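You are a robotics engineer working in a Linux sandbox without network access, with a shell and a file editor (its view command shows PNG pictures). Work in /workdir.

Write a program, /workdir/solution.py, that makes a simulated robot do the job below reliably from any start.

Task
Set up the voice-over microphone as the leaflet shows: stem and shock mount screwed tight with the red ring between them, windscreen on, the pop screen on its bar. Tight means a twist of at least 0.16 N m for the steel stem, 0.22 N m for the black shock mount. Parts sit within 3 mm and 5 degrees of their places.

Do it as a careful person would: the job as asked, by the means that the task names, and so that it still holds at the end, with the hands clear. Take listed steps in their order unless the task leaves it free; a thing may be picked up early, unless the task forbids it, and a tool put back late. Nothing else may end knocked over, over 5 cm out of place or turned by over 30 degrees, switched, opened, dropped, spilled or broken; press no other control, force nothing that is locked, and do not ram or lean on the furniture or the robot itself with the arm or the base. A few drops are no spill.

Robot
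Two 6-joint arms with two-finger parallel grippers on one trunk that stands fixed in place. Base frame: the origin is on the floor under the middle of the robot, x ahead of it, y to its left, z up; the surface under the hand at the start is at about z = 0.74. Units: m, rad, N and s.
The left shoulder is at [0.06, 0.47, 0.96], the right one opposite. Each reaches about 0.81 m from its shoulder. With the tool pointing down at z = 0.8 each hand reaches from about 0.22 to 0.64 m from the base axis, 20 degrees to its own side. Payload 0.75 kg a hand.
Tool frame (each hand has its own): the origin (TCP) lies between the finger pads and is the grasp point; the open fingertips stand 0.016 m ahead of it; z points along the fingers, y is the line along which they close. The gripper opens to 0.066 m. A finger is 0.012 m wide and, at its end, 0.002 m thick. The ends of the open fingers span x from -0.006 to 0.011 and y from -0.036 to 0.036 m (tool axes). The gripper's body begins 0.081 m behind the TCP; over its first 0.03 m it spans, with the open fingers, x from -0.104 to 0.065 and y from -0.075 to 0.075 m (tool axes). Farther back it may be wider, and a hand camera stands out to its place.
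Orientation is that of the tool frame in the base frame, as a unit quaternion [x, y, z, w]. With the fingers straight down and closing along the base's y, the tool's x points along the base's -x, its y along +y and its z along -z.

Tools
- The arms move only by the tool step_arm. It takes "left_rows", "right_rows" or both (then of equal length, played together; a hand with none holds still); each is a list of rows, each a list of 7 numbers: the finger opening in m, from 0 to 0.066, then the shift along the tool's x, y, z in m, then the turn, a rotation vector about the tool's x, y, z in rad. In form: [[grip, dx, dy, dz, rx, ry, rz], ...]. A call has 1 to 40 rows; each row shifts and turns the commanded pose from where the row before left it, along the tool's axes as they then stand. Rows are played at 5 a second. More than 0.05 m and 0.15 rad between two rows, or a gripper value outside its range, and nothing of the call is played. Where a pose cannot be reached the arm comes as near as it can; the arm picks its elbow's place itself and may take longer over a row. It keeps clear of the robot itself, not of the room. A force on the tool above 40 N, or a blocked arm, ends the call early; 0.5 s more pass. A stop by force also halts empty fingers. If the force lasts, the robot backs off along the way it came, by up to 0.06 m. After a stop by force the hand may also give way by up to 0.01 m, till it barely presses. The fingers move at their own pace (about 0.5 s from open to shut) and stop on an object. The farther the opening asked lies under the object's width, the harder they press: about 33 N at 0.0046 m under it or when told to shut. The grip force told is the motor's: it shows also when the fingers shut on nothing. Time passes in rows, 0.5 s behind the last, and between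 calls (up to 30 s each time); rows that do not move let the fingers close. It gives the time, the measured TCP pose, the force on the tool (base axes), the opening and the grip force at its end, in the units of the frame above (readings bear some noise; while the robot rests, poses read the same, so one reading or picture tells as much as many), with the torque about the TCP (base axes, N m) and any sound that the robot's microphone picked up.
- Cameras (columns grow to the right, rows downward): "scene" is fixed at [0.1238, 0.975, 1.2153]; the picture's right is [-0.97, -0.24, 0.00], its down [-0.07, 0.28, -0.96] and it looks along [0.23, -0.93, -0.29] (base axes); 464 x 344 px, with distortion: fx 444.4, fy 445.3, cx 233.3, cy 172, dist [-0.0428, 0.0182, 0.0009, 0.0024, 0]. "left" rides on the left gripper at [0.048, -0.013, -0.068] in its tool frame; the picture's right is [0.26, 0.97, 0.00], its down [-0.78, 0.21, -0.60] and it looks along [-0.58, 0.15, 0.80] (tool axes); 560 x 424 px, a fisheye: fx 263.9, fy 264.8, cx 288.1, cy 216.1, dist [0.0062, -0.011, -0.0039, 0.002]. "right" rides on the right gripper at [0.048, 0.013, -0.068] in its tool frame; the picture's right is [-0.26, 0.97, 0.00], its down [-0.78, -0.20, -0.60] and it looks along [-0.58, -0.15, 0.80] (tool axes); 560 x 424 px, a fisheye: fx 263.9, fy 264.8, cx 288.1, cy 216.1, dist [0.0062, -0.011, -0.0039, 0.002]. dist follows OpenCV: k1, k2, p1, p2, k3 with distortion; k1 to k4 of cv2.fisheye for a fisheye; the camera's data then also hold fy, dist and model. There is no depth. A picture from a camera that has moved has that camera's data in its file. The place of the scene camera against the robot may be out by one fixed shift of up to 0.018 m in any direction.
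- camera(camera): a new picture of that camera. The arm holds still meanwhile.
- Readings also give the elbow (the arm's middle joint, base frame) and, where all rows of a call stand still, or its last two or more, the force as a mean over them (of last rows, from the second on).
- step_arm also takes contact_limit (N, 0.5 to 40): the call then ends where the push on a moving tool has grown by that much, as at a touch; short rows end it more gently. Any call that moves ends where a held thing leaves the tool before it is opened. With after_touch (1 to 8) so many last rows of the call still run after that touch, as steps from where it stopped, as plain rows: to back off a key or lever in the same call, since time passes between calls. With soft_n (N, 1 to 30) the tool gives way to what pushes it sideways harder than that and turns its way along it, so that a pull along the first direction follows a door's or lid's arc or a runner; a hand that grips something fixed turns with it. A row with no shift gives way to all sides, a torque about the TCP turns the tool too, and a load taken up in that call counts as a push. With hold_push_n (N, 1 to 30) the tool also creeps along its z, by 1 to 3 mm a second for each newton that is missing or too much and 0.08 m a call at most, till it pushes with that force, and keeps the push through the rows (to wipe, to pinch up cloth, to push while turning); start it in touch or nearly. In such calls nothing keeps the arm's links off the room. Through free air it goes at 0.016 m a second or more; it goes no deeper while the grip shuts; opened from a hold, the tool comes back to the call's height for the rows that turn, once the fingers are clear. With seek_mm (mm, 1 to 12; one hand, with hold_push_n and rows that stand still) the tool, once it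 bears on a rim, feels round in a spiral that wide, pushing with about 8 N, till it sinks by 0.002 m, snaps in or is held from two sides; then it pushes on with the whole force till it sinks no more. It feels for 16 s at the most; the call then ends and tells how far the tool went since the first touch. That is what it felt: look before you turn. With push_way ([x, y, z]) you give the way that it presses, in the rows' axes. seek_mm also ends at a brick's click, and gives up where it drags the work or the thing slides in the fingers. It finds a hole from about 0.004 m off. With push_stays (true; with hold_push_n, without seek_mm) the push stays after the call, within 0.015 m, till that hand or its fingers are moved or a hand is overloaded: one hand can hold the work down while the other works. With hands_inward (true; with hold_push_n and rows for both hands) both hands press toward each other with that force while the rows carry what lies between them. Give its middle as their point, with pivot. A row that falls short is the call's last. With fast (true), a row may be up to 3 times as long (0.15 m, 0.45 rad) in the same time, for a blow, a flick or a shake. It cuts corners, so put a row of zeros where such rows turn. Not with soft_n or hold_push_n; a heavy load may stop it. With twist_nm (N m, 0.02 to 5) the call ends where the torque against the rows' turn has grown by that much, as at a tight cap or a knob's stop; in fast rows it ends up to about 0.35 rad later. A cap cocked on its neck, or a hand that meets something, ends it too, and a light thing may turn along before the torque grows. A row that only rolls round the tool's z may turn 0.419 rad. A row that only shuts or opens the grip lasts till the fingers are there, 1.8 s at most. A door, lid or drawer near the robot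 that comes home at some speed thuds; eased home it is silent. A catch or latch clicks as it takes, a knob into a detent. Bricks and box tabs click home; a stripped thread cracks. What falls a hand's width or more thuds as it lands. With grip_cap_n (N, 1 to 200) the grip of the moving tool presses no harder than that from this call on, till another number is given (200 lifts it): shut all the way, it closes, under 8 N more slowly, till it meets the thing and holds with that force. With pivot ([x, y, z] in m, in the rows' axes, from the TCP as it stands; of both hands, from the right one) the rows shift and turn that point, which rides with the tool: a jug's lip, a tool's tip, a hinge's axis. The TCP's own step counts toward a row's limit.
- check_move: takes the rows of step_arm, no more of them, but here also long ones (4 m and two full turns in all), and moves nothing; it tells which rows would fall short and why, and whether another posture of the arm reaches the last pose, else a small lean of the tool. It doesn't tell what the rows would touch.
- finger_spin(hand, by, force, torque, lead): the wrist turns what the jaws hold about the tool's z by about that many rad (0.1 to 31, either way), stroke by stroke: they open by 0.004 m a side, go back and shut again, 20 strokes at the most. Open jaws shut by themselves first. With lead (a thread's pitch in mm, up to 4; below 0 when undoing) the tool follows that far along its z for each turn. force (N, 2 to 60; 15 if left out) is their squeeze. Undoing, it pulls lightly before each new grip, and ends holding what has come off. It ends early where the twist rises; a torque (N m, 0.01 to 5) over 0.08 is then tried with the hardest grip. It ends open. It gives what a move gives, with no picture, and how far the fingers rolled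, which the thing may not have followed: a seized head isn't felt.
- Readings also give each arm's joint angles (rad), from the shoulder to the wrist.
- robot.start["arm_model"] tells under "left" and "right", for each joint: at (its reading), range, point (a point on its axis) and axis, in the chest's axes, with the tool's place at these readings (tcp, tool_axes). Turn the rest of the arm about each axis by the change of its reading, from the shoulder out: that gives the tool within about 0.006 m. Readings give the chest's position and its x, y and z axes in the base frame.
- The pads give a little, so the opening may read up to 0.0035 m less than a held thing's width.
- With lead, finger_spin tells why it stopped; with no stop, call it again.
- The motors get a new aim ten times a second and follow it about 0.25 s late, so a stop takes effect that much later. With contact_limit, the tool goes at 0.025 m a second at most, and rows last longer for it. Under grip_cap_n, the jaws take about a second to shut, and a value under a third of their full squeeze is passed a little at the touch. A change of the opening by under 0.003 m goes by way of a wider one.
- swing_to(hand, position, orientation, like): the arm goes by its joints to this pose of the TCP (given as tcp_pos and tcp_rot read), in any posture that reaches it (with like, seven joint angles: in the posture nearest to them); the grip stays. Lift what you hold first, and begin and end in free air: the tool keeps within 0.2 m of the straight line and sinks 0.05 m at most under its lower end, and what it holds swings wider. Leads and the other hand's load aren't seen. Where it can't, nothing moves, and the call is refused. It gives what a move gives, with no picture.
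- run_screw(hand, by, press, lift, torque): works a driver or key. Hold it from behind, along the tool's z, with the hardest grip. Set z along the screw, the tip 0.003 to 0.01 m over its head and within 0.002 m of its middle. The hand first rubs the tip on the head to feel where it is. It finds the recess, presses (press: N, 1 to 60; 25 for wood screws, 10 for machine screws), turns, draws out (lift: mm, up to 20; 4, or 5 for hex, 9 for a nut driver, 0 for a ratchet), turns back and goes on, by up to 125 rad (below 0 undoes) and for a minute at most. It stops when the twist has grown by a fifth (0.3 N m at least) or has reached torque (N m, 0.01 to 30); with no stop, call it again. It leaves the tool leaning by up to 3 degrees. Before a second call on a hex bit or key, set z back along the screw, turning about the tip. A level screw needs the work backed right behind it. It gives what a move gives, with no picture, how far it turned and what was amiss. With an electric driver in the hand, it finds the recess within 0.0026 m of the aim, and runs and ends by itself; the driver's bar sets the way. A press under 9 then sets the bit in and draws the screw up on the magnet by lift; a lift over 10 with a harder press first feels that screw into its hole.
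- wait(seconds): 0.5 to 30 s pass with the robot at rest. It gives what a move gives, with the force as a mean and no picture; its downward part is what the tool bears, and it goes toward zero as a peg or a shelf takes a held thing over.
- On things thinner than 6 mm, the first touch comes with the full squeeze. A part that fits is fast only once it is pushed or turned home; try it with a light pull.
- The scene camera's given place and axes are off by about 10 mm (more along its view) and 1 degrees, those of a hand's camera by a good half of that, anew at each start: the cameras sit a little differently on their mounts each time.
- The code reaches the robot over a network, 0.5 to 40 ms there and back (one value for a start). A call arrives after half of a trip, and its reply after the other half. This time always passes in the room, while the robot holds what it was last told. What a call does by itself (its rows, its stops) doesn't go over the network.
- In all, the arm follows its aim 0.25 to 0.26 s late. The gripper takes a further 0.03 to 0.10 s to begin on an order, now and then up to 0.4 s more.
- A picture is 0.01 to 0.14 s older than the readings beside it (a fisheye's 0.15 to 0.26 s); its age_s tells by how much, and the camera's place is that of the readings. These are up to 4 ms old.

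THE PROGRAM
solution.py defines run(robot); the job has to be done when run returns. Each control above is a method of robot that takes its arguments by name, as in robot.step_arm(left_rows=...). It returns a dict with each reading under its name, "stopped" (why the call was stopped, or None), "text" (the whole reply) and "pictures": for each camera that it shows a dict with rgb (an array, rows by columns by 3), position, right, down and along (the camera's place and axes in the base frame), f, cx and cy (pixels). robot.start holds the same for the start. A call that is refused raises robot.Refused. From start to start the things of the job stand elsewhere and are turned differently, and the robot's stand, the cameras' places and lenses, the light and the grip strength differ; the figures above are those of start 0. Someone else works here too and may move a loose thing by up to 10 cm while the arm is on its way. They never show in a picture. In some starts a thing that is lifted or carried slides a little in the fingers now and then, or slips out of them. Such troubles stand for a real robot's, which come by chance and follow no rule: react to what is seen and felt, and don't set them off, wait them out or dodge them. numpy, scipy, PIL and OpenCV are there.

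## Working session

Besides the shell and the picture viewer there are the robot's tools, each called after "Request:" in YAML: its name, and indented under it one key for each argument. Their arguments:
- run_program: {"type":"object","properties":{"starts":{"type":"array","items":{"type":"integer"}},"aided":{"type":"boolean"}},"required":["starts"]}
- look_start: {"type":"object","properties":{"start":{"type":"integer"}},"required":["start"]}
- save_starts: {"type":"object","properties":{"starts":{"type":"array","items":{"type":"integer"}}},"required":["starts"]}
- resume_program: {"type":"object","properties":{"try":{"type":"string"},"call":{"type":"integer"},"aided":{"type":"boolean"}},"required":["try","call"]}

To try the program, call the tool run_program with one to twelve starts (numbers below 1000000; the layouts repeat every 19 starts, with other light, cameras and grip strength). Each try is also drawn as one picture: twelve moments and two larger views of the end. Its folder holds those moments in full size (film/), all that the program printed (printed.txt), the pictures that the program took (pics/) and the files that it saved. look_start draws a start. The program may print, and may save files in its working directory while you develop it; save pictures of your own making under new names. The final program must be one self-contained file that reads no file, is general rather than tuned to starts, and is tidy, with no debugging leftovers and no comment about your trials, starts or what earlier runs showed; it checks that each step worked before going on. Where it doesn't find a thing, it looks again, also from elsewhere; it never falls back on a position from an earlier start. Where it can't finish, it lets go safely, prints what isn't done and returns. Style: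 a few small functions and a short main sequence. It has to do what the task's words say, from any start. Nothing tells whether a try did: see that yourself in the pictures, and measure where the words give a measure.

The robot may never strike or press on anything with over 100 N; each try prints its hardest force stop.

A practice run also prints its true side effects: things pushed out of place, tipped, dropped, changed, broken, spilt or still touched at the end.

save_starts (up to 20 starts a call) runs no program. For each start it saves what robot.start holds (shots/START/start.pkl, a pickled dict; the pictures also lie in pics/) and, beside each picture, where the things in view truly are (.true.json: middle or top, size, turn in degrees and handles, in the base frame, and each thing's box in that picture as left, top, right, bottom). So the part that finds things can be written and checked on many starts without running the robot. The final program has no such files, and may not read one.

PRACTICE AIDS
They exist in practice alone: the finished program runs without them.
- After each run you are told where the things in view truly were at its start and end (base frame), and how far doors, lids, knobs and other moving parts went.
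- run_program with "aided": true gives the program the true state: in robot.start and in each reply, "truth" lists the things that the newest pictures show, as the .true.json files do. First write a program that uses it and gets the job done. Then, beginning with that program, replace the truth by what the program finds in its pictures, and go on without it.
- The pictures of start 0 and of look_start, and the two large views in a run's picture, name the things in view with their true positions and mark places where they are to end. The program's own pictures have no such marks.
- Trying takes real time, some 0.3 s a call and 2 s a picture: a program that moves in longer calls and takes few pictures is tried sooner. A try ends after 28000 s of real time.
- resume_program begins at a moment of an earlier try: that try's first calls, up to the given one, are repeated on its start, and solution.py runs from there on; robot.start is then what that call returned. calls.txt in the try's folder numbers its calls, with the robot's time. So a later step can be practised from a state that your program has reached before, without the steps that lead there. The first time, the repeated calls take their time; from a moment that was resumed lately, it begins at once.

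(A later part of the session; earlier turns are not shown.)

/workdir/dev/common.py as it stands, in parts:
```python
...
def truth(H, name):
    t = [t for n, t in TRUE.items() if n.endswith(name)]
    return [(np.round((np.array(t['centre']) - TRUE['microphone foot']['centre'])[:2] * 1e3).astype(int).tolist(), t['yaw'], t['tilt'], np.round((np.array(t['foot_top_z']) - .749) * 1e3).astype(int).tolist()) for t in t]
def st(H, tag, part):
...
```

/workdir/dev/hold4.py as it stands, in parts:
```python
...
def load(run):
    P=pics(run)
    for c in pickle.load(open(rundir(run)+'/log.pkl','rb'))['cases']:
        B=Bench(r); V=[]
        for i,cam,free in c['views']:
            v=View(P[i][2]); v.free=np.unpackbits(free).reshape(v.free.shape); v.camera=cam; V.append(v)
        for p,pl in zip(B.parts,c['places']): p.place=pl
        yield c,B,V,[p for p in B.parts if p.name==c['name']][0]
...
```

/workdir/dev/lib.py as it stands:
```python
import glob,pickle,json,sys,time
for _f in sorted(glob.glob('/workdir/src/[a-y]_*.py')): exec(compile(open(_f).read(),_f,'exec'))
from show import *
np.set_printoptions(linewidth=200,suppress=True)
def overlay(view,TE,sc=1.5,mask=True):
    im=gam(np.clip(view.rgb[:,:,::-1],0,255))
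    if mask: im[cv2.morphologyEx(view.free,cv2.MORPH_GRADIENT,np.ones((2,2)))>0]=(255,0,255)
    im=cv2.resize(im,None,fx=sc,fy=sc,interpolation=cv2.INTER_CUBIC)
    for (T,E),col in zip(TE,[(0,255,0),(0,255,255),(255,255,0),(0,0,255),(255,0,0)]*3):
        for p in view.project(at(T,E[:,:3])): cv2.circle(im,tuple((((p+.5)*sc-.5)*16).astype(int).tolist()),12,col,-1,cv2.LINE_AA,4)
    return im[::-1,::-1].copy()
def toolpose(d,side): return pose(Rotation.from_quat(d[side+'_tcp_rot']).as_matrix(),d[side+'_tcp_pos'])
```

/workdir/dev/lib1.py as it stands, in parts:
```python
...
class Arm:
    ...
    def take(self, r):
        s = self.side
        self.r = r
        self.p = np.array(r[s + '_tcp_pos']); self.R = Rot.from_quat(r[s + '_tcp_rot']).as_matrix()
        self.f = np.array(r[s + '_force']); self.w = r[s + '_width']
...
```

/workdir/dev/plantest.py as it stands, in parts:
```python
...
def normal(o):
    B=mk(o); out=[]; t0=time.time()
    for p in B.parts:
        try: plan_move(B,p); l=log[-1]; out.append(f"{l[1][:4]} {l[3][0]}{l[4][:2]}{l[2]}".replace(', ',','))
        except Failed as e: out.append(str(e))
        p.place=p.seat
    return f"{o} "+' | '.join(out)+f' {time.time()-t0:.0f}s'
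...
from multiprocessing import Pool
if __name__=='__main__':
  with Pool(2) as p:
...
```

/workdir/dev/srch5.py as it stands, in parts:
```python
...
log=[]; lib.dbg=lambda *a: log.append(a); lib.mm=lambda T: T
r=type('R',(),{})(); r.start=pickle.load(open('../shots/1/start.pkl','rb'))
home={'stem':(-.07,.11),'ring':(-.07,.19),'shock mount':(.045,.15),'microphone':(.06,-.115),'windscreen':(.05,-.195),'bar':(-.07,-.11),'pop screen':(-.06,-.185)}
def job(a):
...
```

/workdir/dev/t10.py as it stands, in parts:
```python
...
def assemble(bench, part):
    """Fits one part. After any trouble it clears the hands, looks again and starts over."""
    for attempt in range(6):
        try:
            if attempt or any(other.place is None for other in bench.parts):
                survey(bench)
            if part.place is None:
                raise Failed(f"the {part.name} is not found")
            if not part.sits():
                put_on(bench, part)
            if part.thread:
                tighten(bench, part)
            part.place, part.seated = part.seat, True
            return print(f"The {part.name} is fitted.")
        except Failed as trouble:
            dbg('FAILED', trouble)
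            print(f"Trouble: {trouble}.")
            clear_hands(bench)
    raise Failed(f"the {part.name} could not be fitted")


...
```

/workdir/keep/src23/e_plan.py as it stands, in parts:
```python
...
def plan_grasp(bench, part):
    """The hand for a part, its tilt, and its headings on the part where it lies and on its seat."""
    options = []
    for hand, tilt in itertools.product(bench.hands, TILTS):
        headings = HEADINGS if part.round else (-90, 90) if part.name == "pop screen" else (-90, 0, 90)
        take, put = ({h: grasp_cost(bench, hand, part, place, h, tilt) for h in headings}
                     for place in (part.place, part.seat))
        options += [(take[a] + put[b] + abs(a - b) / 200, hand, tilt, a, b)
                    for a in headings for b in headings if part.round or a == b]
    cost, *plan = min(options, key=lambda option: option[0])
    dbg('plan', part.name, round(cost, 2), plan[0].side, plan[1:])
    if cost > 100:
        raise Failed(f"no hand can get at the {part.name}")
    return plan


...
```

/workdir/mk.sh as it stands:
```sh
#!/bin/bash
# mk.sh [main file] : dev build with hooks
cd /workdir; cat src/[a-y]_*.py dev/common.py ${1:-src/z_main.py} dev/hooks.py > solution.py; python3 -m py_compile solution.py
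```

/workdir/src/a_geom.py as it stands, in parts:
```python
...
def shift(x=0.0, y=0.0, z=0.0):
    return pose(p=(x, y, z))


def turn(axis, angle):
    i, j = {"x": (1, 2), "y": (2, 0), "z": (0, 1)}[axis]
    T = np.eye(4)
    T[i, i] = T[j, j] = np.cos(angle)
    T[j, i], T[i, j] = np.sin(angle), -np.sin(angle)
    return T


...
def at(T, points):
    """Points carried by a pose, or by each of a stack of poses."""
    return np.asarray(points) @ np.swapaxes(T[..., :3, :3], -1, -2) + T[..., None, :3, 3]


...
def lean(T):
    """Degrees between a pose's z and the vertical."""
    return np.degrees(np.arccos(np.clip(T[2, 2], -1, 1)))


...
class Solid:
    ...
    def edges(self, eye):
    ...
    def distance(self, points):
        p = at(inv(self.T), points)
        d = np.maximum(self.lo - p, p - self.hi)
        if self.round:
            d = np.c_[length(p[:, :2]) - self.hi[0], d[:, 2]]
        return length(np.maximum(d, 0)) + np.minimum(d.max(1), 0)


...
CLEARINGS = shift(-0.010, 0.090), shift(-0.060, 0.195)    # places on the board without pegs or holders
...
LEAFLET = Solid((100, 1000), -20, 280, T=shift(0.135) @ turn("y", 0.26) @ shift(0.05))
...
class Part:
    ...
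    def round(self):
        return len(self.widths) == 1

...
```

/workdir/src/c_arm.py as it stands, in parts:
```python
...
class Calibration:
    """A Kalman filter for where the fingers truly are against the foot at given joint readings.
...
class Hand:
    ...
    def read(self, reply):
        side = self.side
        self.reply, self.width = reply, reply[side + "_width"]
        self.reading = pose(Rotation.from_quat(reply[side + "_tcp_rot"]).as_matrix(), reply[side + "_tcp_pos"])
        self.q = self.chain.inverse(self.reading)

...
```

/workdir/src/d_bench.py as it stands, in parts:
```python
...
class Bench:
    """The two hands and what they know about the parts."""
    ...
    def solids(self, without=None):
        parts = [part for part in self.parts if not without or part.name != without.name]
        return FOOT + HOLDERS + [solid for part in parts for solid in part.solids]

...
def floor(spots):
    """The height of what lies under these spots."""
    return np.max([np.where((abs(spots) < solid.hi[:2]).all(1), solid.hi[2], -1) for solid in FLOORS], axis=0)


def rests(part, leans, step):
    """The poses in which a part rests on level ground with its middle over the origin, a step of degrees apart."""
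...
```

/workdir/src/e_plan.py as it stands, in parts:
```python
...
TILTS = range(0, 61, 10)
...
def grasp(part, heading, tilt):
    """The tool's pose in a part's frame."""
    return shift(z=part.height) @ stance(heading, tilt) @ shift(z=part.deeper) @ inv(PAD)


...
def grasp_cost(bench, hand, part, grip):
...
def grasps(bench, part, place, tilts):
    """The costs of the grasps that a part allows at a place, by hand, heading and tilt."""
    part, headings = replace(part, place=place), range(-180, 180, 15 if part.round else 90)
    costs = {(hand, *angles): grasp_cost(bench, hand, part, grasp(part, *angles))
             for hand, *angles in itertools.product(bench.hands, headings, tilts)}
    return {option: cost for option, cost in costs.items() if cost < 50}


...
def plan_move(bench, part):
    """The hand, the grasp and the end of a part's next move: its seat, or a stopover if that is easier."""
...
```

```bash
cd /workdir && cat src/e_plan.py | sed -n 40,130p; cat dev/common.py; cat > dev/fall1.py <<'EOF'
from lib import *
import lib
log=[]; lib.dbg=lambda *a: log.append(a); lib.mm=lambda T: (T[:3,3]*1e3).round()
r=type('R',(),{})(); r.start=pickle.load(open('../shots/1/start.pkl','rb'))
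home={'stem':(-.07,.11),'ring':(-.07,.19),'shock mount':(.045,.15),'microphone':(.06,-.115),'windscreen':(.05,-.195),'bar':(-.07,-.11),'pop screen':(-.06,-.185)}
def mk(o,name):
    B=Bench(r); i=list(home).index(name)
    for H in B.hands: H.calibration=Calibration(H.chain,o[0],o[1],0)
    for p in B.parts: p.place=shift(*home[p.name])
    for p in B.parts[:i]: p.place=p.seat
    return B,B.parts[i]
def dense(part):
    return np.vstack([s.edges(np.array(e))[:,:3] for s in part.shape for e in ([1,0,0],[0,1,0],[1,1,0],[1,-1,0])])
def sample(seed,name):
    rng=np.random.default_rng(seed); o=(rng.choice([.365,.415,.465,.515]),rng.choice([-.13,-.08,-.03,.02]))
    B,part=mk(o,name); P=dense(part); S=B.solids(part)+[LEAFLET]
    free=lambda T: min(s.distance(at(T,P)).min() for s in S)>0
    while True:
        R=list(rests(part,[part.lying[rng.integers(len(part.lying))] if name=='bar' else part.lying[0]],5)); T=R[rng.integers(len(R))]
        xy=home[name]+rng.normal(size=2)*.012+T[:2,2]*part.top*.6
        T=shift(*xy,floor(xy[None])[0])@T
        if free(T): break
    touch=False
    if name in('stem','microphone','windscreen'):
        d=np.r_[-T[1,2],T[0,2]]*rng.choice([-1,1])*.001
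        for i in range(rng.integers(0,90)):
            U=shift(*d)@T; c=(U@part.middle)[:2,3]
            if not free(U): touch=True; break
            if floor(c[None])[0]!=floor(xy[None])[0]: break
            T=U
    part.place=T
    return B,part,o,touch
def job(a):
    B,part,o,touch=sample(*a); T=part.place; t0=time.time()
    try: plan_move(B,part); res=str(log[-1][2:])
    except Failed: res='NONE'
    return f"{a} {o[0]:.3f},{o[1]:+.2f} c{((T@part.middle)[:3,3]*1e3).round()} yaw{np.degrees(np.arctan2(T[1,2],T[0,2])):.0f} {'T' if touch else ' '} {res} {time.time()-t0:.0f}s"
from multiprocessing import Pool
if __name__=='__main__':
  n=int(sys.argv[1])
  with Pool(2) as p:
    for name in sys.argv[2:]:
        R=p.map(job,[(i,name) for i in range(n)]); bad=[x for x in R if 'NONE' in x]
        open(f'/tmp/fall_{name[:3]}.txt','w').write('\n'.join(R)+'\n')
        print(name,'no plan',len(bad),'of',n,'touching among them',sum(' T ' in x for x in bad), 'touching', sum(' T ' in x for x in R), 'max t', max(int(x.split()[-1][:-1]) for x in R))
EOF
cd dev && export OMP_NUM_THREADS=1 OPENBLAS_NUM_THREADS=1 && timeout 560 python fall1.py 30 stem "shock mount" microphone windscreen bar "pop screen"; cat /tmp/fall_ste.txt
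```

```text
def crowding(bench, hand, poses, part):
    """How near the open hand comes to things in these poses, where it is to handle a part."""
    others = bench.solids(part) + [LEAFLET, ROBOT_STAND.moved(hand.calibration.base)]
    close, balls = part.solids + FLOORS, fingers(opening(part))
    return (squeeze(clearance(poses, BODY, others + close), 0.02) + squeeze(clearance(poses, balls, others), 0.008)
            + squeeze(clearance(poses[:1], balls, close), 0.0005))


def grasp(part, heading, tilt):
    """The tool's pose in a part's frame."""
    return shift(z=part.height) @ stance(heading, tilt) @ shift(z=part.deeper) @ inv(PAD)


def opening(part):
    return min(np.mean(part.widths) + 0.02, OPEN)


def behind(T):
    """The pose from which the open hand goes in to a grasp, and to which it withdraws."""
    return shift(z=0.015) @ T @ shift(z=-0.025)


def grip_pose(part, grip):
    """The tool's pose on a part, raised a little if the fingertips would touch what the part lies on."""
    T = part.place @ grip
    return shift(z=np.clip(0.0006 - clearance([T], fingers(opening(part)), FLOORS), 0, 0.0055)) @ T


def grasp_cost(bench, hand, part, grip):
    T = part.place @ grip
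    cost = max(strain(hand, T), strain(hand, shift(z=0.07) @ T)) + (180 - lean(T)) / 60 + 5 * abs(T[2, 1])
    if cost > 50 or lean(T) < 85:
        return np.inf
    T = grip_pose(part, grip)
    return cost + crowding(bench, hand, [T] + [shift(z=0.025 * i) @ behind(T) for i in range(7)], part)


def grasps(bench, part, place, tilts):
    """The costs of the grasps that a part allows at a place, by hand, heading and tilt."""
    part, headings = replace(part, place=place), range(-180, 180, 15 if part.round else 90)
    costs = {(hand, *angles): grasp_cost(bench, hand, part, grasp(part, *angles))
             for hand, *angles in itertools.product(bench.hands, headings, tilts)}
    return {option: cost for option, cost in costs.items() if cost < 50}


def transfer(part, takes, put):
    """The best way to move a part with one grasp: cost, hand, grasp, and the part's place turned to suit it."""
    ways = [(np.inf, None, None, part.place)]
    for place, take in takes:
        for hand, a, tilt in take:
            ways += [(take[hand, a, tilt] + put[hand, b, tilt] + abs(a - b) / 200 * (lean(place) < 20),
                      hand, grasp(part, b, tilt), place @ turn("z", np.radians(a - b)))
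                     for b in (range(-180, 180, 15) if part.round else [a]) if (hand, b, tilt) in put]
    return cheapest(ways)


def stopovers(bench, part):
    """The clear places on the board where a part can be stood."""
    return [T for T in CLEARINGS
            if part.round and all(solid.distance(at(T, part.points)).min() > 0.01 for solid in bench.solids(part))]


def plan_move(bench, part):
    """The hand, the grasp and the end of a part's next move: its seat, or a stopover if that is easier."""
    places, tilts = [part.place], TILTS
    if lean(part.place) > 20:
        flips = "xyz" if part.reversible else "" if part.round else "z"
        places += [part.place @ part.middle @ turn(axis, np.pi) @ inv(part.middle) for axis in flips]
        tilts = range(0, 91, 10)
    takes, put = [(T, grasps(bench, part, T, tilts)) for T in places], grasps(bench, part, part.seat, tilts)
    options = [(*transfer(part, takes, put), part.seat)]
    for stop in stopovers(bench, part) if options[0][0] > 4 else ():
        there = grasps(bench, part, stop, tilts)
        cost, *way = transfer(part, takes, there)
        options.append((cost + transfer(part, [(stop, there)], put)[0] + 0.5, *way, stop))
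    _, hand, grip, part.place, end = cheapest(options)
    if not hand:
        raise Failed(f"no hand can get at the {part.name}")
    dbg('plan', part.name, round(_, 2), hand.side, [round(180 - lean(grip)), round(np.degrees(np.arctan2(-grip[0, 1], grip[1, 1]))), round(180 - lean(part.place @ grip))], round(options[0][0], 1), mm(end)[:2])
    return hand, grip, end


def travel(bench, hand, goal):
    """Goes up, across at the least height that is clear, and down to the goal."""
    start, balls = hand.tool, np.vstack([BODY, fingers(hand.width)])
    if hand.load:
        corners = at(hand.hold, hand.load.points[::4])
        balls = np.vstack([balls, np.c_[corners, np.zeros(len(corners))]])
    solids, ways = bench.solids(hand.load) + [BOARD, LEAFLET], []
    for level in min(start[2, 3], goal[2, 3]) + np.arange(0, 0.36, 0.02):
TRUE = {}
def truth(H, name):
    t = [t for n, t in TRUE.items() if n.endswith(name)]
    return [(np.round((np.array(t['centre']) - TRUE['microphone foot']['centre'])[:2] * 1e3).astype(int).tolist(), t['yaw'], t['tilt'], np.round((np.array(t['foot_top_z']) - .749) * 1e3).astype(int).tolist()) for t in t]
def st(H, tag, part):
    r = H.reply; P = H.tool @ H.hold if H.load is part else part.place
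    dbg(part.name, tag, mm(P), 'F', r[H.side + '_force'], r[H.side + '_wrist_torque'], 'w', H.width, r[H.side + '_grasp_force'], truth(H, part.name), ('hold', mm(H.hold).round(1).tolist()) if H.load else '')
stem no plan 11 of 30 touching among them 5 touching 7 max t 3
shock mount no plan 1 of 30 touching among them 0 touching 0 max t 3
microphone no plan 28 of 30 touching among them 17 touching 19 max t 3
windscreen no plan 2 of 30 touching among them 1 touching 6 max t 3
bar no plan 16 of 30 touching among them 0 touching 0 max t 1
pop screen no plan 13 of 30 touching among them 0 touching 0 max t 0
(0, 'stem') 0.515,-0.03 c[-13. 101.  12.] yaw5   NONE 1s
(1, 'stem') 0.415,-0.03 c[-95. 167.  12.] yaw165 T NONE 2s
(2, 'stem') 0.515,-0.08 c[-119.   60.   12.] yaw-145   (np.float64(3.42), 'right', [60, -15, 30], np.float64(3.4), array([30.,  0.])) 1s
(3, 'stem') 0.515,-0.13 c[-88.  61.  12.] yaw-115   NONE 1s
(4, 'stem') 0.465,+0.02 c[-113.  118.   12.] yaw140   (np.float64(4.96), 'left', [60, 0, 33], np.float64(5.0), array([30.,  0.])) 2s
(5, 'stem') 0.465,+0.02 c[-119.   91.    3.] yaw-175   (np.float64(7.17), 'left', [70, -60, 20], np.float64(7.2), array([30.,  0.])) 2s
(6, 'stem') 0.415,-0.03 c[-49.  75.  12.] yaw5   NONE 2s
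(7, 'stem') 0.515,-0.03 c[-57. 145.  12.] yaw65   (np.float64(3.14), 'left', [60, -15, 30], np.float64(3.1), array([30.,  0.])) 1s
(8, 'stem') 0.465,-0.08 c[-83.  57.  12.] yaw-95 T NONE 2s
(9, 'stem') 0.415,+0.02 c[-129.  176.    3.] yaw170 T NONE 2s
(10, 'stem') 0.515,+0.02 c[-119.   74.   12.] yaw-105   (np.float64(2.53), 'left', [60, 0, 30], np.float64(2.5), array([30.,  0.])) 1s
(11, 'stem') 0.365,-0.13 c[-25. 110.  12.] yaw0   (np.float64(4.31), 'right', [70, -60, 20], np.float64(4.3), array([30.,  0.])) 2s
(12, 'stem') 0.465,-0.08 c[-114.   71.   12.] yaw175   (np.float64(5.72), 'left', [70, -60, 20], np.float64(5.7), array([30.,  0.])) 2s
(13, 'stem') 0.515,+0.02 c[-119.  123.   12.] yaw130   (np.float64(4.23), 'left', [50, -15, 42], np.float64(4.2), array([30.,  0.])) 1s
(14, 'stem') 0.365,+0.02 c[-37.  97.  12.] yaw55   (np.float64(3.1), 'left', [60, 0, 30], np.float64(3.1), array([30.,  0.])) 1s
(15, 'stem') 0.515,-0.03 c[-119.  132.   12.] yaw115   (np.float64(3.58), 'left', [50, -75, 42], np.float64(3.6), array([30.,  0.])) 1s
(16, 'stem') 0.465,-0.03 c[-9. 76. 12.] yaw-25 T NONE 1s
(17, 'stem') 0.465,+0.02 c[-118.   70.   12.] yaw-145   (np.float64(3.02), 'left', [60, 0, 30], np.float64(3.0), array([30.,  0.])) 1s
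(18, 'stem') 0.515,-0.08 c[-42. 170.  12.] yaw80 T (np.float64(9.53), 'left', [50, -60, 42], np.float64(9.5), array([30.,  0.])) 1s
(19, 'stem') 0.465,-0.08 c[-119.   84.   12.] yaw155   (np.float64(5.39), 'left', [70, -60, 20], np.float64(5.4), array([30.,  0.])) 2s
(20, 'stem') 0.515,-0.08 c[-20.  84.  12.] yaw-15   NONE 1s
(21, 'stem') 0.415,+0.02 c[-38. 119.  12.] yaw-40   (np.float64(4.16), 'left', [60, 0, 33], np.float64(4.2), array([30.,  0.])) 2s
(22, 'stem') 0.515,-0.08 c[-61. 144.  12.] yaw60   (np.float64(3.56), 'left', [60, -30, 30], np.float64(3.6), array([30.,  0.])) 1s
(23, 'stem') 0.365,-0.03 c[-20. 110.  12.] yaw50   (np.float64(3.95), 'left', [60, 0, 33], np.float64(4.0), array([30.,  0.])) 1s
(24, 'stem') 0.415,-0.08 c[-35. 152.  12.] yaw25   (np.float64(6.19), 'left', [60, -15, 33], np.float64(6.2), array([30.,  0.])) 2s
(25, 'stem') 0.465,-0.13 c[-97. 129.  12.] yaw130   (np.float64(3.79), 'right', [60, -45, 33], np.float64(3.8), array([30.,  0.])) 1s
(26, 'stem') 0.515,-0.08 c[12. 81. 12.] yaw20   NONE 1s
(27, 'stem') 0.365,-0.03 c[-134.   88.    3.] yaw-180   NONE 3s
(28, 'stem') 0.465,+0.02 c[-89. 169.  12.] yaw140 T (np.float64(11.48), 'left', [50, -15, 42], np.float64(11.5), array([30.,  0.])) 2s
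(29, 'stem') 0.515,-0.13 c[-54. 167.  12.] yaw35 T NONE 1s
```

```bash
cd /workdir && for r in 017 018 022 025 028 029 030 031 033 034; do for d in runs/${r}_*; do t=$(grep -h "Trouble" $d/printed.txt | sed 's/Trouble: //' | tr '\n' '|'); echo "$(basename $d) $t"; done; done | cut -c1-200; cat /tmp/fall_mic.txt /tmp/fall_bar.txt /tmp/fall_pop.txt | sed 's/np.float64//g' | cut -c1-110
```

```text
017_start20 
017_start33 the pop screen is not seen on its seat.|
017_start35 
017_start40 
017_start43 
017_start45 
018_start101 
018_start102 
018_start103 
018_start104 
022_start14 the ring is no longer where it was.|
022_start17 
022_start200 the shock mount has slipped out of the fingers.|the shock mount is not found.|the shock mount is not found.|the shock mount is not found.|the shock mount is not found.|the shock mount is 
022_start206 
022_start208 
022_start213 
022_start214 the microphone does not go into its seat.|
022_start224 
022_start228 the ring is no longer where it was.|
022_start233 the shock mount has slipped out of the fingers.|the shock mount is not found.|the shock mount is not found.|the shock mount is not found.|the shock mount is not found.|the shock mount is 
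022_start236 
022_start237 
025_start200 the pop screen is not seen on its seat.|
025_start208 the windscreen is no longer where it was.|
025_start214 
025_start237 
028_start248 the windscreen is no longer where it was.|the pop screen is not seen on its seat.|
028_start249 
028_start250 
028_start251 
028_start252 
028_start253 
028_start254 the windscreen is no longer where it was.|
028_start255 
028_start256 
028_start257 
028_start258 the bar is not seen on its seat.|
028_start259 
029_start300 the microphone is not seen on its seat.|no hand can get at the microphone.|no hand can get at the microphone.|no hand can get at the microphone.|no hand can get at the microphone.|no hand
029_start301 
029_start302 
029_start303 the ring is no longer where it was.|the pop screen is not seen on its seat.|
029_start304 the stem does not come tight.|the stem does not come tight.|the bar is not seen on its seat.|
029_start305 the pop screen is no longer where it was.|
029_start306 the ring is no longer where it was.|
029_start307 
029_start308 
029_start309 
029_start314 
029_start333 the shock mount does not go into its seat.|
030_start300 the windscreen is no longer where it was.|the pop screen is not seen on its seat.|the pop screen is not seen on its seat.|the pop screen is not seen on its seat.|
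030_start304 the stem does not come tight.|
030_start333 
031_start304 the bar is not seen on its seat.|
031_start333 
031_start352 the shock mount is no longer where it was.|
031_start371 the shock mount is not seen as it should lie in the fingers.|the shock mount is no longer where it was.|
033_start310 
033_start311 
033_start312 
033_start313 the ring is no longer where it was.|
033_start315 the windscreen is no longer where it was.|the bar is not seen on its seat.|
033_start316 
033_start317 
033_start318 the ring is no longer where it was.|the bar is not seen on its seat.|
034_start400 the stem has slipped out of the fingers.|the windscreen is no longer where it was.|
034_start401 
034_start402 
034_start403 
034_start404 the ring is no longer where it was.|
034_start405 the microphone has slipped out of the fingers.|no hand can get at the microphone.|
034_start406 
034_start407 the bar is not seen on its seat.|
034_start408 
034_start409 
034_start410 
034_start411 the stem has slipped out of the fingers.|no hand can get at the stem.|no hand can get at the stem.|no hand can get at the stem.|no hand can get at the stem.|no hand can get at the stem.|
(0, 'microphone') 0.515,-0.03 c[ 63. -45.  35.] yaw95 T NONE 2s
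(1, 'microphone') 0.415,-0.03 c[ 12. -55.  35.] yaw120   NONE 3s
(2, 'microphone') 0.515,-0.08 c[ 59. -52.  35.] yaw90 T NONE 2s
(3, 'microphone') 0.515,-0.13 c[ -31. -148.   16.] yaw-165 T NONE 2s
(4, 'microphone') 0.465,+0.02 c[  94. -200.   16.] yaw-75 T NONE 2s
(5, 'microphone') 0.465,+0.02 c[ 13. -46.  35.] yaw125   NONE 2s
(6, 'microphone') 0.415,-0.03 c[  98. -208.   16.] yaw-70 T ((5.5), 'right', [80, -15, 18], (5.5), array([30.,
(7, 'microphone') 0.515,-0.03 c[ -30. -133.   16.] yaw-160 T NONE 2s
(8, 'microphone') 0.465,-0.08 c[ 51. -48.  35.] yaw80 T NONE 2s
(9, 'microphone') 0.415,+0.02 c[ 52. -29.  35.] yaw75 T NONE 3s
(10, 'microphone') 0.515,+0.02 c[ -22. -184.   16.] yaw-130 T NONE 2s
(11, 'microphone') 0.365,-0.13 c[ 62. -31.  35.] yaw90   NONE 3s
(12, 'microphone') 0.465,-0.08 c[ 30. -50.  35.] yaw125 T NONE 2s
(13, 'microphone') 0.515,+0.02 c[ 21. -54.  35.] yaw130   NONE 2s
(14, 'microphone') 0.365,+0.02 c[ -33. -135.   16.] yaw-160 T NONE 3s
(15, 'microphone') 0.515,-0.03 c[ 48. -47.  35.] yaw75 T NONE 2s
(16, 'microphone') 0.465,-0.03 c[ 20. -45.  35.] yaw115 T NONE 3s
(17, 'microphone') 0.465,+0.02 c[   5. -187.   16.] yaw-125 T NONE 3s
(18, 'microphone') 0.515,-0.08 c[ 91. -26.  16.] yaw80 T NONE 2s
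(19, 'microphone') 0.465,-0.08 c[ 69. -47.  35.] yaw90   NONE 2s
(20, 'microphone') 0.515,-0.08 c[ -28. -138.   16.] yaw-170 T NONE 2s
(21, 'microphone') 0.415,+0.02 c[ 51. -43.  35.] yaw80 T NONE 3s
(22, 'microphone') 0.515,-0.08 c[ 14. -51.  35.] yaw115   NONE 2s
(23, 'microphone') 0.365,-0.03 c[ 69. -20.  35.] yaw85   NONE 3s
(24, 'microphone') 0.415,-0.08 c[ 69. -39.  35.] yaw80   NONE 3s
(25, 'microphone') 0.465,-0.13 c[ 69. -19.  35.] yaw85   NONE 2s
(26, 'microphone') 0.515,-0.08 c[ 17. -54.  35.] yaw135   NONE 2s
(27, 'microphone') 0.365,-0.03 c[ 20. -53.  35.] yaw125   NONE 3s
(28, 'microphone') 0.465,+0.02 c[ 51. -45.  35.] yaw80 T NONE 2s
(29, 'microphone') 0.515,-0.13 c[ -16. -197.   16.] yaw-140 T ((12.0), 'right', [90, 105, 30], (12.0), array([
(0, 'bar') 0.515,-0.03 c[-104.  -13.    3.] yaw115   ((2.7), 'right', [80, 0, 10], (2.7), array([-42.,   0.]))
(1, 'bar') 0.415,-0.03 c[ -34. -201.    3.] yaw-70   NONE 1s
(2, 'bar') 0.515,-0.08 c[  13. -156.    6.] yaw-30   NONE 0s
(3, 'bar') 0.515,-0.13 c[-150. -179.   -6.] yaw-150   ((20.73), 'right', [90, 0, 0], (20.7), array([-42.,   0.
(4, 'bar') 0.465,+0.02 c[ -42. -192.    6.] yaw-85   NONE 1s
(5, 'bar') 0.465,+0.02 c[-104.  -21.    3.] yaw110   ((5.01), 'right', [80, 0, 10], (5.0), array([-42.,   0.])
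(6, 'bar') 0.415,-0.03 c[-174. -163.   -3.] yaw-145   ((18.95), 'right', [70, 90, 20], (18.9), array([-42.,   
(7, 'bar') 0.515,-0.03 c[-182. -113.   -6.] yaw180   ((4.41), 'right', [80, 0, 10], (4.4), array([-42.,   0.])
(8, 'bar') 0.465,-0.08 c[-176. -114.   -6.] yaw180   ((6.17), 'right', [80, 0, 10], (6.2), array([-42.,   0.])
(9, 'bar') 0.415,+0.02 c[-178. -118.   -3.] yaw-170   ((3.59), 'right', [60, 90, 30], (3.6), array([-42.,   0.
(10, 'bar') 0.515,+0.02 c[-125.  -36.   -6.] yaw120   NONE 0s
(11, 'bar') 0.365,-0.13 c[-134. -172.   -6.] yaw-130   NONE 1s
(12, 'bar') 0.465,-0.08 c[-158. -169.   -3.] yaw-145   NONE 1s
(13, 'bar') 0.515,+0.02 c[ 10. -51.  25.] yaw40   NONE 0s
(14, 'bar') 0.365,+0.02 c[-158. -203.   -3.] yaw-140   NONE 1s
(15, 'bar') 0.515,-0.03 c[-68. -14.  22.] yaw105   NONE 1s
(16, 'bar') 0.465,-0.03 c[-118.  -34.    3.] yaw110   ((3.13), 'right', [80, 0, 10], (3.1), array([-42.,   0.]
(17, 'bar') 0.465,+0.02 c[-128. -199.   -6.] yaw-125   NONE 1s
(18, 'bar') 0.515,-0.08 c[  -6. -154.    6.] yaw-60   ((2.23), 'right', [50, 90, 40], (2.2), array([-42.,   0.
(19, 'bar') 0.465,-0.08 c[-146.  -79.   -6.] yaw155   ((6.68), 'right', [80, 0, 10], (6.7), array([-42.,   0.]
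(20, 'bar') 0.515,-0.08 c[   0. -175.    6.] yaw-40   ((4.24), 'right', [60, 90, 30], (4.2), array([-42.,   0.
(21, 'bar') 0.415,+0.02 c[-130.  -31.   -3.] yaw130   NONE 1s
(22, 'bar') 0.515,-0.08 c[-170.  -87.   -3.] yaw160   NONE 1s
(23, 'bar') 0.365,-0.03 c[-121. -191.   -3.] yaw-120   NONE 1s
(24, 'bar') 0.415,-0.08 c[-135. -186.   -3.] yaw-125   NONE 1s
(25, 'bar') 0.465,-0.13 c[-149.  -97.   -6.] yaw-180   ((3.77), 'right', [80, 0, 10], (3.8), array([-42.,   0.
(26, 'bar') 0.515,-0.08 c[-146.  -83.   -3.] yaw175   ((18.98), 'right', [70, 90, 20], (19.0), array([-42.,   
(27, 'bar') 0.365,-0.03 c[ -28. -207.    3.] yaw-70   NONE 1s
(28, 'bar') 0.465,+0.02 c[-142.  -59.   -6.] yaw140   ((3.19), 'right', [80, 0, 10], (3.2), array([-42.,   0.]
(29, 'bar') 0.515,-0.13 c[ -72. -202.    6.] yaw-90   NONE 1s
(0, 'pop screen') 0.515,-0.03 c[  16. -178.    8.] yaw5   ((2.16), 'right', [80, 0, 10], (2.2), array([-42.,  
(1, 'pop screen') 0.415,-0.03 c[ -62. -133.    8.] yaw95   ((2.27), 'right', [80, 0, 10], (2.3), array([-42., 
(2, 'pop screen') 0.515,-0.08 c[-121. -253.   -1.] yaw-145   NONE 0s
(3, 'pop screen') 0.515,-0.13 c[ -84. -254.   -1.] yaw-115   NONE 0s
(4, 'pop screen') 0.465,+0.02 c[ -12. -179.    8.] yaw5   ((2.17), 'right', [80, 0, 10], (2.2), array([-42.,  
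(5, 'pop screen') 0.465,+0.02 c[-131. -186.   -1.] yaw-175   NONE 0s
(6, 'pop screen') 0.415,-0.03 c[ -23. -181.    8.] yaw5   ((2.21), 'right', [80, 0, 10], (2.2), array([-42.,  
(7, 'pop screen') 0.515,-0.03 c[-121. -158.   -1.] yaw145   NONE 0s
(8, 'pop screen') 0.465,-0.08 c[ -82. -257.   -1.] yaw-95   NONE 0s
(9, 'pop screen') 0.415,+0.02 c[-147. -165.   -1.] yaw170   NONE 0s
(10, 'pop screen') 0.515,+0.02 c[ -63. -250.   -1.] yaw-85   NONE 0s
(11, 'pop screen') 0.365,-0.13 c[ -69. -127.    8.] yaw110   ((2.49), 'right', [80, 0, 10], (2.5), array([-42.
(12, 'pop screen') 0.465,-0.08 c[-119. -170.    8.] yaw175   ((2.67), 'right', [80, 0, 10], (2.7), array([-42.
(13, 'pop screen') 0.515,+0.02 c[ -77. -122.    8.] yaw115   ((2.31), 'right', [80, 0, 10], (2.3), array([-42.
(14, 'pop screen') 0.365,+0.02 c[ -20. -222.    8.] yaw-50   ((2.42), 'right', [80, 0, 10], (2.4), array([-42.
(15, 'pop screen') 0.515,-0.03 c[ -59. -130.    8.] yaw75   ((2.26), 'right', [90, 0, 0], (2.3), array([-42., 
(16, 'pop screen') 0.465,-0.03 c[ -82. -113.    8.] yaw120   ((2.57), 'right', [90, 0, 0], (2.6), array([-42.,
(17, 'pop screen') 0.465,+0.02 c[-122. -239.   -1.] yaw-145   NONE 0s
(18, 'pop screen') 0.515,-0.08 c[ -70. -264.   -1.] yaw-105   NONE 0s
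(19, 'pop screen') 0.465,-0.08 c[ -11. -245.    8.] yaw-50   ((2.38), 'right', [80, 0, 10], (2.4), array([-42.
(20, 'pop screen') 0.515,-0.08 c[ -37. -249.    8.] yaw-85   ((2.52), 'right', [80, 0, 10], (2.5), array([-42.
(21, 'pop screen') 0.415,+0.02 c[ -29. -209.    8.] yaw-40   ((2.37), 'right', [80, 0, 10], (2.4), array([-42.
(22, 'pop screen') 0.515,-0.08 c[ -66. -268.   -1.] yaw-110   NONE 0s
(23, 'pop screen') 0.365,-0.03 c[  -2. -247.    8.] yaw-30   ((2.33), 'right', [80, 0, 10], (2.3), array([-42.
(24, 'pop screen') 0.415,-0.08 c[ -74. -119.    8.] yaw90   ((2.37), 'right', [90, 0, 0], (2.4), array([-42., 
(25, 'pop screen') 0.465,-0.13 c[-110. -160.    8.] yaw130   ((2.52), 'right', [80, 0, 10], (2.5), array([-42.
(26, 'pop screen') 0.515,-0.08 c[ -50. -258.   -1.] yaw-95   NONE 0s
(27, 'pop screen') 0.365,-0.03 c[ -66. -264.   -1.] yaw-105   NONE 0s
(28, 'pop screen') 0.465,+0.02 c[ -75. -259.   -1.] yaw-100   NONE 0s
(29, 'pop screen') 0.515,-0.13 c[   9. -188.    8.] yaw0   ((2.2), 'right', [80, 0, 10], (2.2), array([-42.,  
```

```bash
cd /workdir && python - <<'EOF'
import re
p='src/e_plan.py'; s=open(p).read()
s=s.replace('''def grasp(part, heading, tilt):
    """The tool's pose in a part's frame."""
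    return shift(z=part.height) @ stance''','''def grasp(part, heading, tilt, higher):
    """The tool's pose in a part's frame."""
    return shift(z=part.height + higher) @ stance''')
s=s.replace('''def grasps(bench, part, place, tilts):
    """The costs of the grasps that a part allows at a place, by hand, heading and tilt."""
    part, headings = replace(part, place=place), range(-180, 180, 15 if part.round else 90)
    costs = {(hand, *angles): grasp_cost(bench, hand, part, grasp(part, *angles))
             for hand, *angles in itertools.product(bench.hands, headings, tilts)}
''','''def grasps(bench, part, place, styles):
    """The costs of the grasps that a part allows at a place, by hand, heading and style (tilt and extra height)."""
    part, headings = replace(part, place=place), range(-180, 180, 15 if part.round else 90)
    costs = {(hand, a, style): grasp_cost(bench, hand, part, grasp(part, a, *style)) + 100 * abs(style[1])
             for hand, a, style in itertools.product(bench.hands, headings, styles)}
''')
s=s.replace('''        for hand, a, tilt in take:
            ways += [(take[hand, a, tilt] + put[hand, b, tilt] + abs(a - b) / 200 * (lean(place) < 20),
                      hand, grasp(part, b, tilt), place @ turn("z", np.radians(a - b)))
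                     for b in (range(-180, 180, 15) if part.round else [a]) if (hand, b, tilt) in put]
''','''        for hand, a, style in take:
            ways += [(take[hand, a, style] + put[hand, b, style] + abs(a - b) / 200 * (lean(place) < 20),
                      hand, grasp(part, b, *style), place @ turn("z", np.radians(a - b)))
                     for b in (range(-180, 180, 15) if part.round else [a]) if (hand, b, style) in put]
''')
s=s.replace('''    """The clear places on the board where a part can be stood."""
    return [T for T in CLEARINGS
            if part.round and all(solid.distance(at(T, part.points)).min() > 0.01 for solid in bench.solids(part))]
''','''    """The clear places on the board where a part can be stood or, if it has fallen over, be laid another way."""
    ways = [np.eye(4)] * part.round + list(rests(part, part.lying, 60))[1:] * bool(lean(part.place) > 20)
    places = [clearing @ T for clearing in CLEARINGS for T in ways]
    return [T for T in places if all(solid.distance(at(T, part.points)).min() > 0.01 for solid in bench.solids(part))]
''')
s=s.replace('''    places, tilts = [part.place], TILTS
''','''    places, styles = [part.place], list(itertools.product(TILTS, [0]))
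''').replace('''        tilts = range(0, 91, 10)
''','''        styles = list(itertools.product(range(0, 91, 10), np.array([0, 0.22, -0.22]) * part.top))
''').replace(", tilts)",", styles)")
open(p,'w').write(s)
EOF
cd dev && export OMP_NUM_THREADS=1 OPENBLAS_NUM_THREADS=1 && timeout 570 python fall1.py 8 stem; sed 's/np.float64//g' /tmp/fall_ste.txt
```

```text
stem no plan 1 of 8 touching among them 0 touching 1 max t 10
(0, 'stem') 0.515,-0.03 c[-13. 101.  12.] yaw5   ((9.08), 'left', [90, 15, 15], inf, array([30., 90.])) 6s
(1, 'stem') 0.415,-0.03 c[-95. 167.  12.] yaw165 T ((10.2), 'left', [90, 0, 0], (19.6), array([30., 90.])) 10s
(2, 'stem') 0.515,-0.08 c[-119.   60.   12.] yaw-145   ((3.42), 'right', [60, -15, 30], (3.4), array([30.,  0.])) 3s
(3, 'stem') 0.515,-0.13 c[-88.  61.  12.] yaw-115   ((23.43), 'right', [40, 0, 52], (23.4), array([30.,  0.])) 7s
(4, 'stem') 0.465,+0.02 c[-113.  118.   12.] yaw140   ((4.96), 'left', [60, 0, 33], (5.0), array([30.,  0.])) 8s
(5, 'stem') 0.465,+0.02 c[-119.   91.    3.] yaw-175   ((6.85), 'left', [90, 0, 0], (7.2), array([30., 90.])) 8s
(6, 'stem') 0.415,-0.03 c[-49.  75.  12.] yaw5   NONE 8s
(7, 'stem') 0.515,-0.03 c[-57. 145.  12.] yaw65   ((3.14), 'left', [60, -15, 30], (3.1), array([30.,  0.])) 2s
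```

```bash
cd /workdir && python - <<'EOF'
p='src/e_plan.py'; s=open(p).read()
s=s.replace("put)[0] + 0.5, *way, stop))","put)[0] + 0.5 + lean(stop) / 30, *way, stop))")
s=s.replace("range(0, 91, 10), np.array","range(0, 131, 10), np.array")
open(p,'w').write(s)
EOF
cd dev && export OMP_NUM_THREADS=1 OPENBLAS_NUM_THREADS=1 && timeout 575 python fall1.py 30 stem microphone; sed 's/np.float64//g' /tmp/fall_ste.txt /tmp/fall_mic.txt
```

```text
stem no plan 4 of 30 touching among them 1 touching 7 max t 13
microphone no plan 7 of 30 touching among them 5 touching 19 max t 31
(0, 'stem') 0.515,-0.03 c[-13. 101.  12.] yaw5   ((12.08), 'left', [90, 15, 15], inf, array([30., 90.])) 7s
(1, 'stem') 0.415,-0.03 c[-95. 167.  12.] yaw165 T ((13.2), 'left', [90, 0, 0], (19.6), array([30., 90.])) 12s
(2, 'stem') 0.515,-0.08 c[-119.   60.   12.] yaw-145   ((3.42), 'right', [60, -15, 30], (3.4), array([30.,  0.])) 4s
(3, 'stem') 0.515,-0.13 c[-88.  61.  12.] yaw-115   ((23.43), 'right', [40, 0, 52], (23.4), array([30.,  0.])) 8s
(4, 'stem') 0.465,+0.02 c[-113.  118.   12.] yaw140   ((4.96), 'left', [60, 0, 33], (5.0), array([30.,  0.])) 10s
(5, 'stem') 0.465,+0.02 c[-119.   91.    3.] yaw-175   ((7.17), 'left', [70, -60, 20], (7.2), array([30.,  0.])) 10s
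(6, 'stem') 0.415,-0.03 c[-49.  75.  12.] yaw5   NONE 11s
(7, 'stem') 0.515,-0.03 c[-57. 145.  12.] yaw65   ((3.14), 'left', [60, -15, 30], (3.1), array([30.,  0.])) 3s
(8, 'stem') 0.465,-0.08 c[-83.  57.  12.] yaw-95 T ((12.76), 'right', [50, -30, 42], (12.8), array([30.,  0.])) 9s
(9, 'stem') 0.415,+0.02 c[-129.  176.    3.] yaw170 T ((9.65), 'left', [90, 0, 0], inf, array([30., 90.])) 11s
(10, 'stem') 0.515,+0.02 c[-119.   74.   12.] yaw-105   ((2.53), 'left', [60, 0, 30], (2.5), array([30.,  0.])) 4s
(11, 'stem') 0.365,-0.13 c[-25. 110.  12.] yaw0   ((4.31), 'right', [70, -60, 20], (4.3), array([30.,  0.])) 12s
(12, 'stem') 0.465,-0.08 c[-114.   71.   12.] yaw175   ((5.72), 'left', [70, -60, 20], (5.7), array([30.,  0.])) 10s
(13, 'stem') 0.515,+0.02 c[-119.  123.   12.] yaw130   ((4.23), 'left', [50, -15, 42], (4.2), array([30.,  0.])) 8s
(14, 'stem') 0.365,+0.02 c[-37.  97.  12.] yaw55   ((3.1), 'left', [60, 0, 30], (3.1), array([30.,  0.])) 5s
(15, 'stem') 0.515,-0.03 c[-119.  132.   12.] yaw115   ((3.58), 'left', [50, -75, 42], (3.6), array([30.,  0.])) 3s
(16, 'stem') 0.465,-0.03 c[-9. 76. 12.] yaw-25 T ((17.69), 'left', [80, 0, 18], inf, array([30., 90.])) 8s
(17, 'stem') 0.465,+0.02 c[-118.   70.   12.] yaw-145   ((3.02), 'left', [60, 0, 30], (3.0), array([30.,  0.])) 4s
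(18, 'stem') 0.515,-0.08 c[-42. 170.  12.] yaw80 T ((9.53), 'left', [50, -60, 42], (9.5), array([30.,  0.])) 7s
(19, 'stem') 0.465,-0.08 c[-119.   84.   12.] yaw155   ((5.39), 'left', [70, -60, 20], (5.4), array([30.,  0.])) 10s
(20, 'stem') 0.515,-0.08 c[-20.  84.  12.] yaw-15   NONE 6s
(21, 'stem') 0.415,+0.02 c[-38. 119.  12.] yaw-40   ((4.16), 'left', [60, 0, 33], (4.2), array([30.,  0.])) 9s
(22, 'stem') 0.515,-0.08 c[-61. 144.  12.] yaw60   ((3.56), 'left', [60, -30, 30], (3.6), array([30.,  0.])) 3s
(23, 'stem') 0.365,-0.03 c[-20. 110.  12.] yaw50   ((3.95), 'left', [60, 0, 33], (4.0), array([30.,  0.])) 5s
(24, 'stem') 0.415,-0.08 c[-35. 152.  12.] yaw25   ((6.19), 'left', [60, -15, 33], (6.2), array([30.,  0.])) 11s
(25, 'stem') 0.465,-0.13 c[-97. 129.  12.] yaw130   ((3.79), 'right', [60, -45, 33], (3.8), array([30.,  0.])) 4s
(26, 'stem') 0.515,-0.08 c[12. 81. 12.] yaw20   NONE 7s
(27, 'stem') 0.365,-0.03 c[-134.   88.    3.] yaw-180   ((16.36), 'left', [90, 0, 0], inf, array([30., 90.])) 13s
(28, 'stem') 0.465,+0.02 c[-89. 169.  12.] yaw140 T ((11.48), 'left', [50, -15, 42], (11.5), array([30.,  0.])) 10s
(29, 'stem') 0.515,-0.13 c[-54. 167.  12.] yaw35 T NONE 7s
(0, 'microphone') 0.515,-0.03 c[ 63. -45.  35.] yaw95 T NONE 20s
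(1, 'microphone') 0.415,-0.03 c[ 12. -55.  35.] yaw120   ((9.06), 'right', [130, 0, 40], (19.1), array([-92., 139.])) 26s
(2, 'microphone') 0.515,-0.08 c[ 59. -52.  35.] yaw90 T ((9.61), 'right', [130, 0, 40], inf, array([-92., 139.])) 18s
(3, 'microphone') 0.515,-0.13 c[ -31. -148.   16.] yaw-165 T ((50.17), 'right', [80, 105, 31], (50.2), array([30.,  0.])) 17s
(4, 'microphone') 0.465,+0.02 c[  94. -200.   16.] yaw-75 T ((10.08), 'right', [90, 0, 15], (10.1), array([30.,  0.])) 23s
(5, 'microphone') 0.465,+0.02 c[ 13. -46.  35.] yaw125   NONE 23s
(6, 'microphone') 0.415,-0.03 c[  98. -208.   16.] yaw-70 T ((5.5), 'right', [80, -15, 18], (5.5), array([30.,  0.])) 23s
(7, 'microphone') 0.515,-0.03 c[ -30. -133.   16.] yaw-160 T ((17.2), 'right', [90, 90, 0], (17.2), array([30.,  0.])) 16s
(8, 'microphone') 0.465,-0.08 c[ 51. -48.  35.] yaw80 T ((7.84), 'right', [120, 0, 30], inf, array([-92., 139.])) 17s
(9, 'microphone') 0.415,+0.02 c[ 52. -29.  35.] yaw75 T ((16.83), 'right', [130, 15, 40], inf, array([-92., 139.])) 20s
(10, 'microphone') 0.515,+0.02 c[ -22. -184.   16.] yaw-130 T NONE 20s
(11, 'microphone') 0.365,-0.13 c[ 62. -31.  35.] yaw90   ((12.27), 'right', [110, 0, 20], inf, array([-92., 139.])) 24s
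(12, 'microphone') 0.465,-0.08 c[ 30. -50.  35.] yaw125 T ((8.04), 'right', [120, 0, 30], (10.8), array([-92., 139.])) 18s
(13, 'microphone') 0.515,+0.02 c[ 21. -54.  35.] yaw130   NONE 16s
(14, 'microphone') 0.365,+0.02 c[ -33. -135.   16.] yaw-160 T ((12.14), 'right', [90, -15, 0], (12.1), array([30.,  0.])) 27s
(15, 'microphone') 0.515,-0.03 c[ 48. -47.  35.] yaw75 T NONE 16s
(16, 'microphone') 0.465,-0.03 c[ 20. -45.  35.] yaw115 T ((15.85), 'right', [130, 0, 40], inf, array([-92., 139.])) 18s
(17, 'microphone') 0.465,+0.02 c[   5. -187.   16.] yaw-125 T ((11.51), 'right', [90, 0, 30], (11.5), array([30.,  0.])) 23s
(18, 'microphone') 0.515,-0.08 c[ 91. -26.  16.] yaw80 T NONE 20s
(19, 'microphone') 0.465,-0.08 c[ 69. -47.  35.] yaw90   ((7.87), 'right', [120, 0, 30], inf, array([-92., 139.])) 22s
(20, 'microphone') 0.515,-0.08 c[ -28. -138.   16.] yaw-170 T ((11.84), 'right', [80, -15, 10], (11.8), array([30.,  0.])) 16s
(21, 'microphone') 0.415,+0.02 c[ 51. -43.  35.] yaw80 T ((23.57), 'right', [130, 15, 42], inf, array([-92., 139.])) 25s
(22, 'microphone') 0.515,-0.08 c[ 14. -51.  35.] yaw115   ((9.73), 'right', [130, 0, 40], inf, array([-92., 139.])) 20s
(23, 'microphone') 0.365,-0.03 c[ 69. -20.  35.] yaw85   ((11.64), 'left', [40, -60, 50], (11.6), array([30.,  0.])) 28s
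(24, 'microphone') 0.415,-0.08 c[ 69. -39.  35.] yaw80   ((8.42), 'right', [120, 0, 30], inf, array([-92., 139.])) 26s
(25, 'microphone') 0.465,-0.13 c[ 69. -19.  35.] yaw85   ((12.78), 'right', [110, 0, 20], inf, array([-92., 139.])) 24s
(26, 'microphone') 0.515,-0.08 c[ 17. -54.  35.] yaw135   ((11.32), 'right', [130, 0, 42], (32.0), array([-92., 139.])) 20s
(27, 'microphone') 0.365,-0.03 c[ 20. -53.  35.] yaw125   ((8.87), 'right', [120, 0, 30], (12.0), array([-92., 139.])) 31s
(28, 'microphone') 0.465,+0.02 c[ 51. -45.  35.] yaw80 T NONE 23s
(29, 'microphone') 0.515,-0.13 c[ -16. -197.   16.] yaw-140 T ((12.0), 'right', [90, 105, 30], (12.0), array([30.,  0.])) 22s
```

```bash
cd /workdir && ./mk.sh
```

```text
(no output)
```

Request:
run_program:
  starts: [411,405]
  aided: true

```text
start 411: the program ran to its end; ended at 916 s after 767 calls; force stops 0; side effects: none; picture: runs/035_start411/film.png
truly, at the start (base frame, m): red damper ring middle [0.337, 0.129, 0.755], turned -100.0 degrees; silver microphone middle [0.475, -0.195, 0.814], turned -90.0 degrees; blue windscreen middle [0.452, -0.257, 0.778], turned -84.0 degrees; flat steel bar middle [0.345, -0.19, 0.824], turned -90.0 degrees; round pop screen middle [0.355, -0.265, 0.806], turned -90.0 degrees; steel stem middle [0.345, 0.03, 0.789], turned -90.0 degrees; black shock mount middle [0.46, 0.07, 0.77], turned -90.0 degrees; microphone foot middle [0.415, -0.08, 0.764], turned -90.0 degrees; microphone parts board middle [0.415, -0.08, 0.755], turned -90.0 degrees; microphone leaflet middle [0.661, -0.113, 0.873], turned -87.0 degrees; black thumb nut middle [0.495, 0.435, 0.757], turned -90.0 degrees
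truly, at the end (base frame, m): red damper ring middle [0.45, -0.082, 0.835], turned -115.0 degrees; silver microphone middle [0.45, -0.081, 0.926], turned -91.0 degrees; blue windscreen middle [0.45, -0.081, 0.984], turned -117.0 degrees; flat steel bar middle [0.377, -0.079, 0.83], turned -92.0 degrees; round pop screen middle [0.377, -0.079, 0.944], turned -92.0 degrees; steel stem middle [0.449, -0.081, 0.81], turned 88.0 degrees; black shock mount middle [0.449, -0.081, 0.862], turned 27.0 degrees; silver sleeve middle [0.56, 0.495, 0.792], turned -90.0 degrees; silver sleeve middle [0.56, 0.55, 0.792], turned -90.0 degrees; black thumb nut middle [0.555, 0.435, 0.757], turned -90.0 degrees; white dust filter middle [0.675, 0.485, 0.802], turned -90.0 degrees; black fan cassette middle [0.675, 0.545, 0.798], turned -90.0 degrees
The stem is fitted.
The ring is fitted.
The shock mount is fitted.
The microphone is fitted.
The windscreen is fitted.
The bar is fitted.
The pop screen is fitted.
The microphone is set up.

start 405: the program ran to its end; ended at 1348 s after 957 calls; force stops 0; side effects: none; picture: runs/035_start405/film.png
truly, at the start (base frame, m): red damper ring middle [0.395, 0.11, 0.755], turned -90.0 degrees; silver microphone middle [0.525, -0.195, 0.814], turned -90.0 degrees; blue windscreen middle [0.525, -0.293, 0.778], turned 0.0 degrees; flat steel bar middle [0.395, -0.19, 0.824], turned -90.0 degrees; round pop screen middle [0.405, -0.265, 0.806], turned -90.0 degrees; steel stem middle [0.395, 0.03, 0.789], turned -90.0 degrees; black shock mount middle [0.51, 0.07, 0.77], turned -90.0 degrees; microphone foot middle [0.465, -0.08, 0.764], turned -90.0 degrees; microphone parts board middle [0.465, -0.08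, 0.755], turned -90.0 degrees
truly, at the end (base frame, m): red damper ring middle [0.496, -0.083, 0.835], turned -110.0 degrees; silver microphone middle [0.496, -0.083, 0.926], turned -71.0 degrees; blue windscreen middle [0.497, -0.083, 0.984], turned -26.0 degrees; flat steel bar middle [0.468, -0.191, 0.771], turned -92.0 degrees; round pop screen middle [0.405, -0.265, 0.806], turned -90.0 degrees; steel stem middle [0.496, -0.083, 0.81], turned 88.0 degrees; black shock mount middle [0.496, -0.083, 0.862], turned 85.0 degrees; silver sleeve middle [0.545, 0.495, 0.792], turned -90.0 degrees; silver sleeve middle [0.545, 0.55, 0.792], turned -90.0 degrees; black thumb nut middle [0.545, 0.435, 0.757], turned -90.0 degrees; silver sleeve middle [0.61, 0.495, 0.792], turned -90.0 degrees; silver sleeve middle [0.61, 0.55, 0.792], turned -90.0 degrees; black thumb nut middle [0.605, 0.435, 0.757], turned -90.0 degrees; black thumb nut middle [0.665, 0.435, 0.757], turned -90.0 degrees
The stem is fitted.
The ring is fitted.
The shock mount is fitted.
The microphone is fitted.
The windscreen is fitted.
Trouble: the bar is not seen as it should lie in the fingers.
Trouble: the bar is no longer where it was.
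Trouble: no hand can get at the bar.
Trouble: the bar is no longer where it was.
Trouble: no hand can get at the bar.
Trouble: no hand can get at the bar.
Giving up: the bar could not be fitted.
Not done: bar, pop screen.
```

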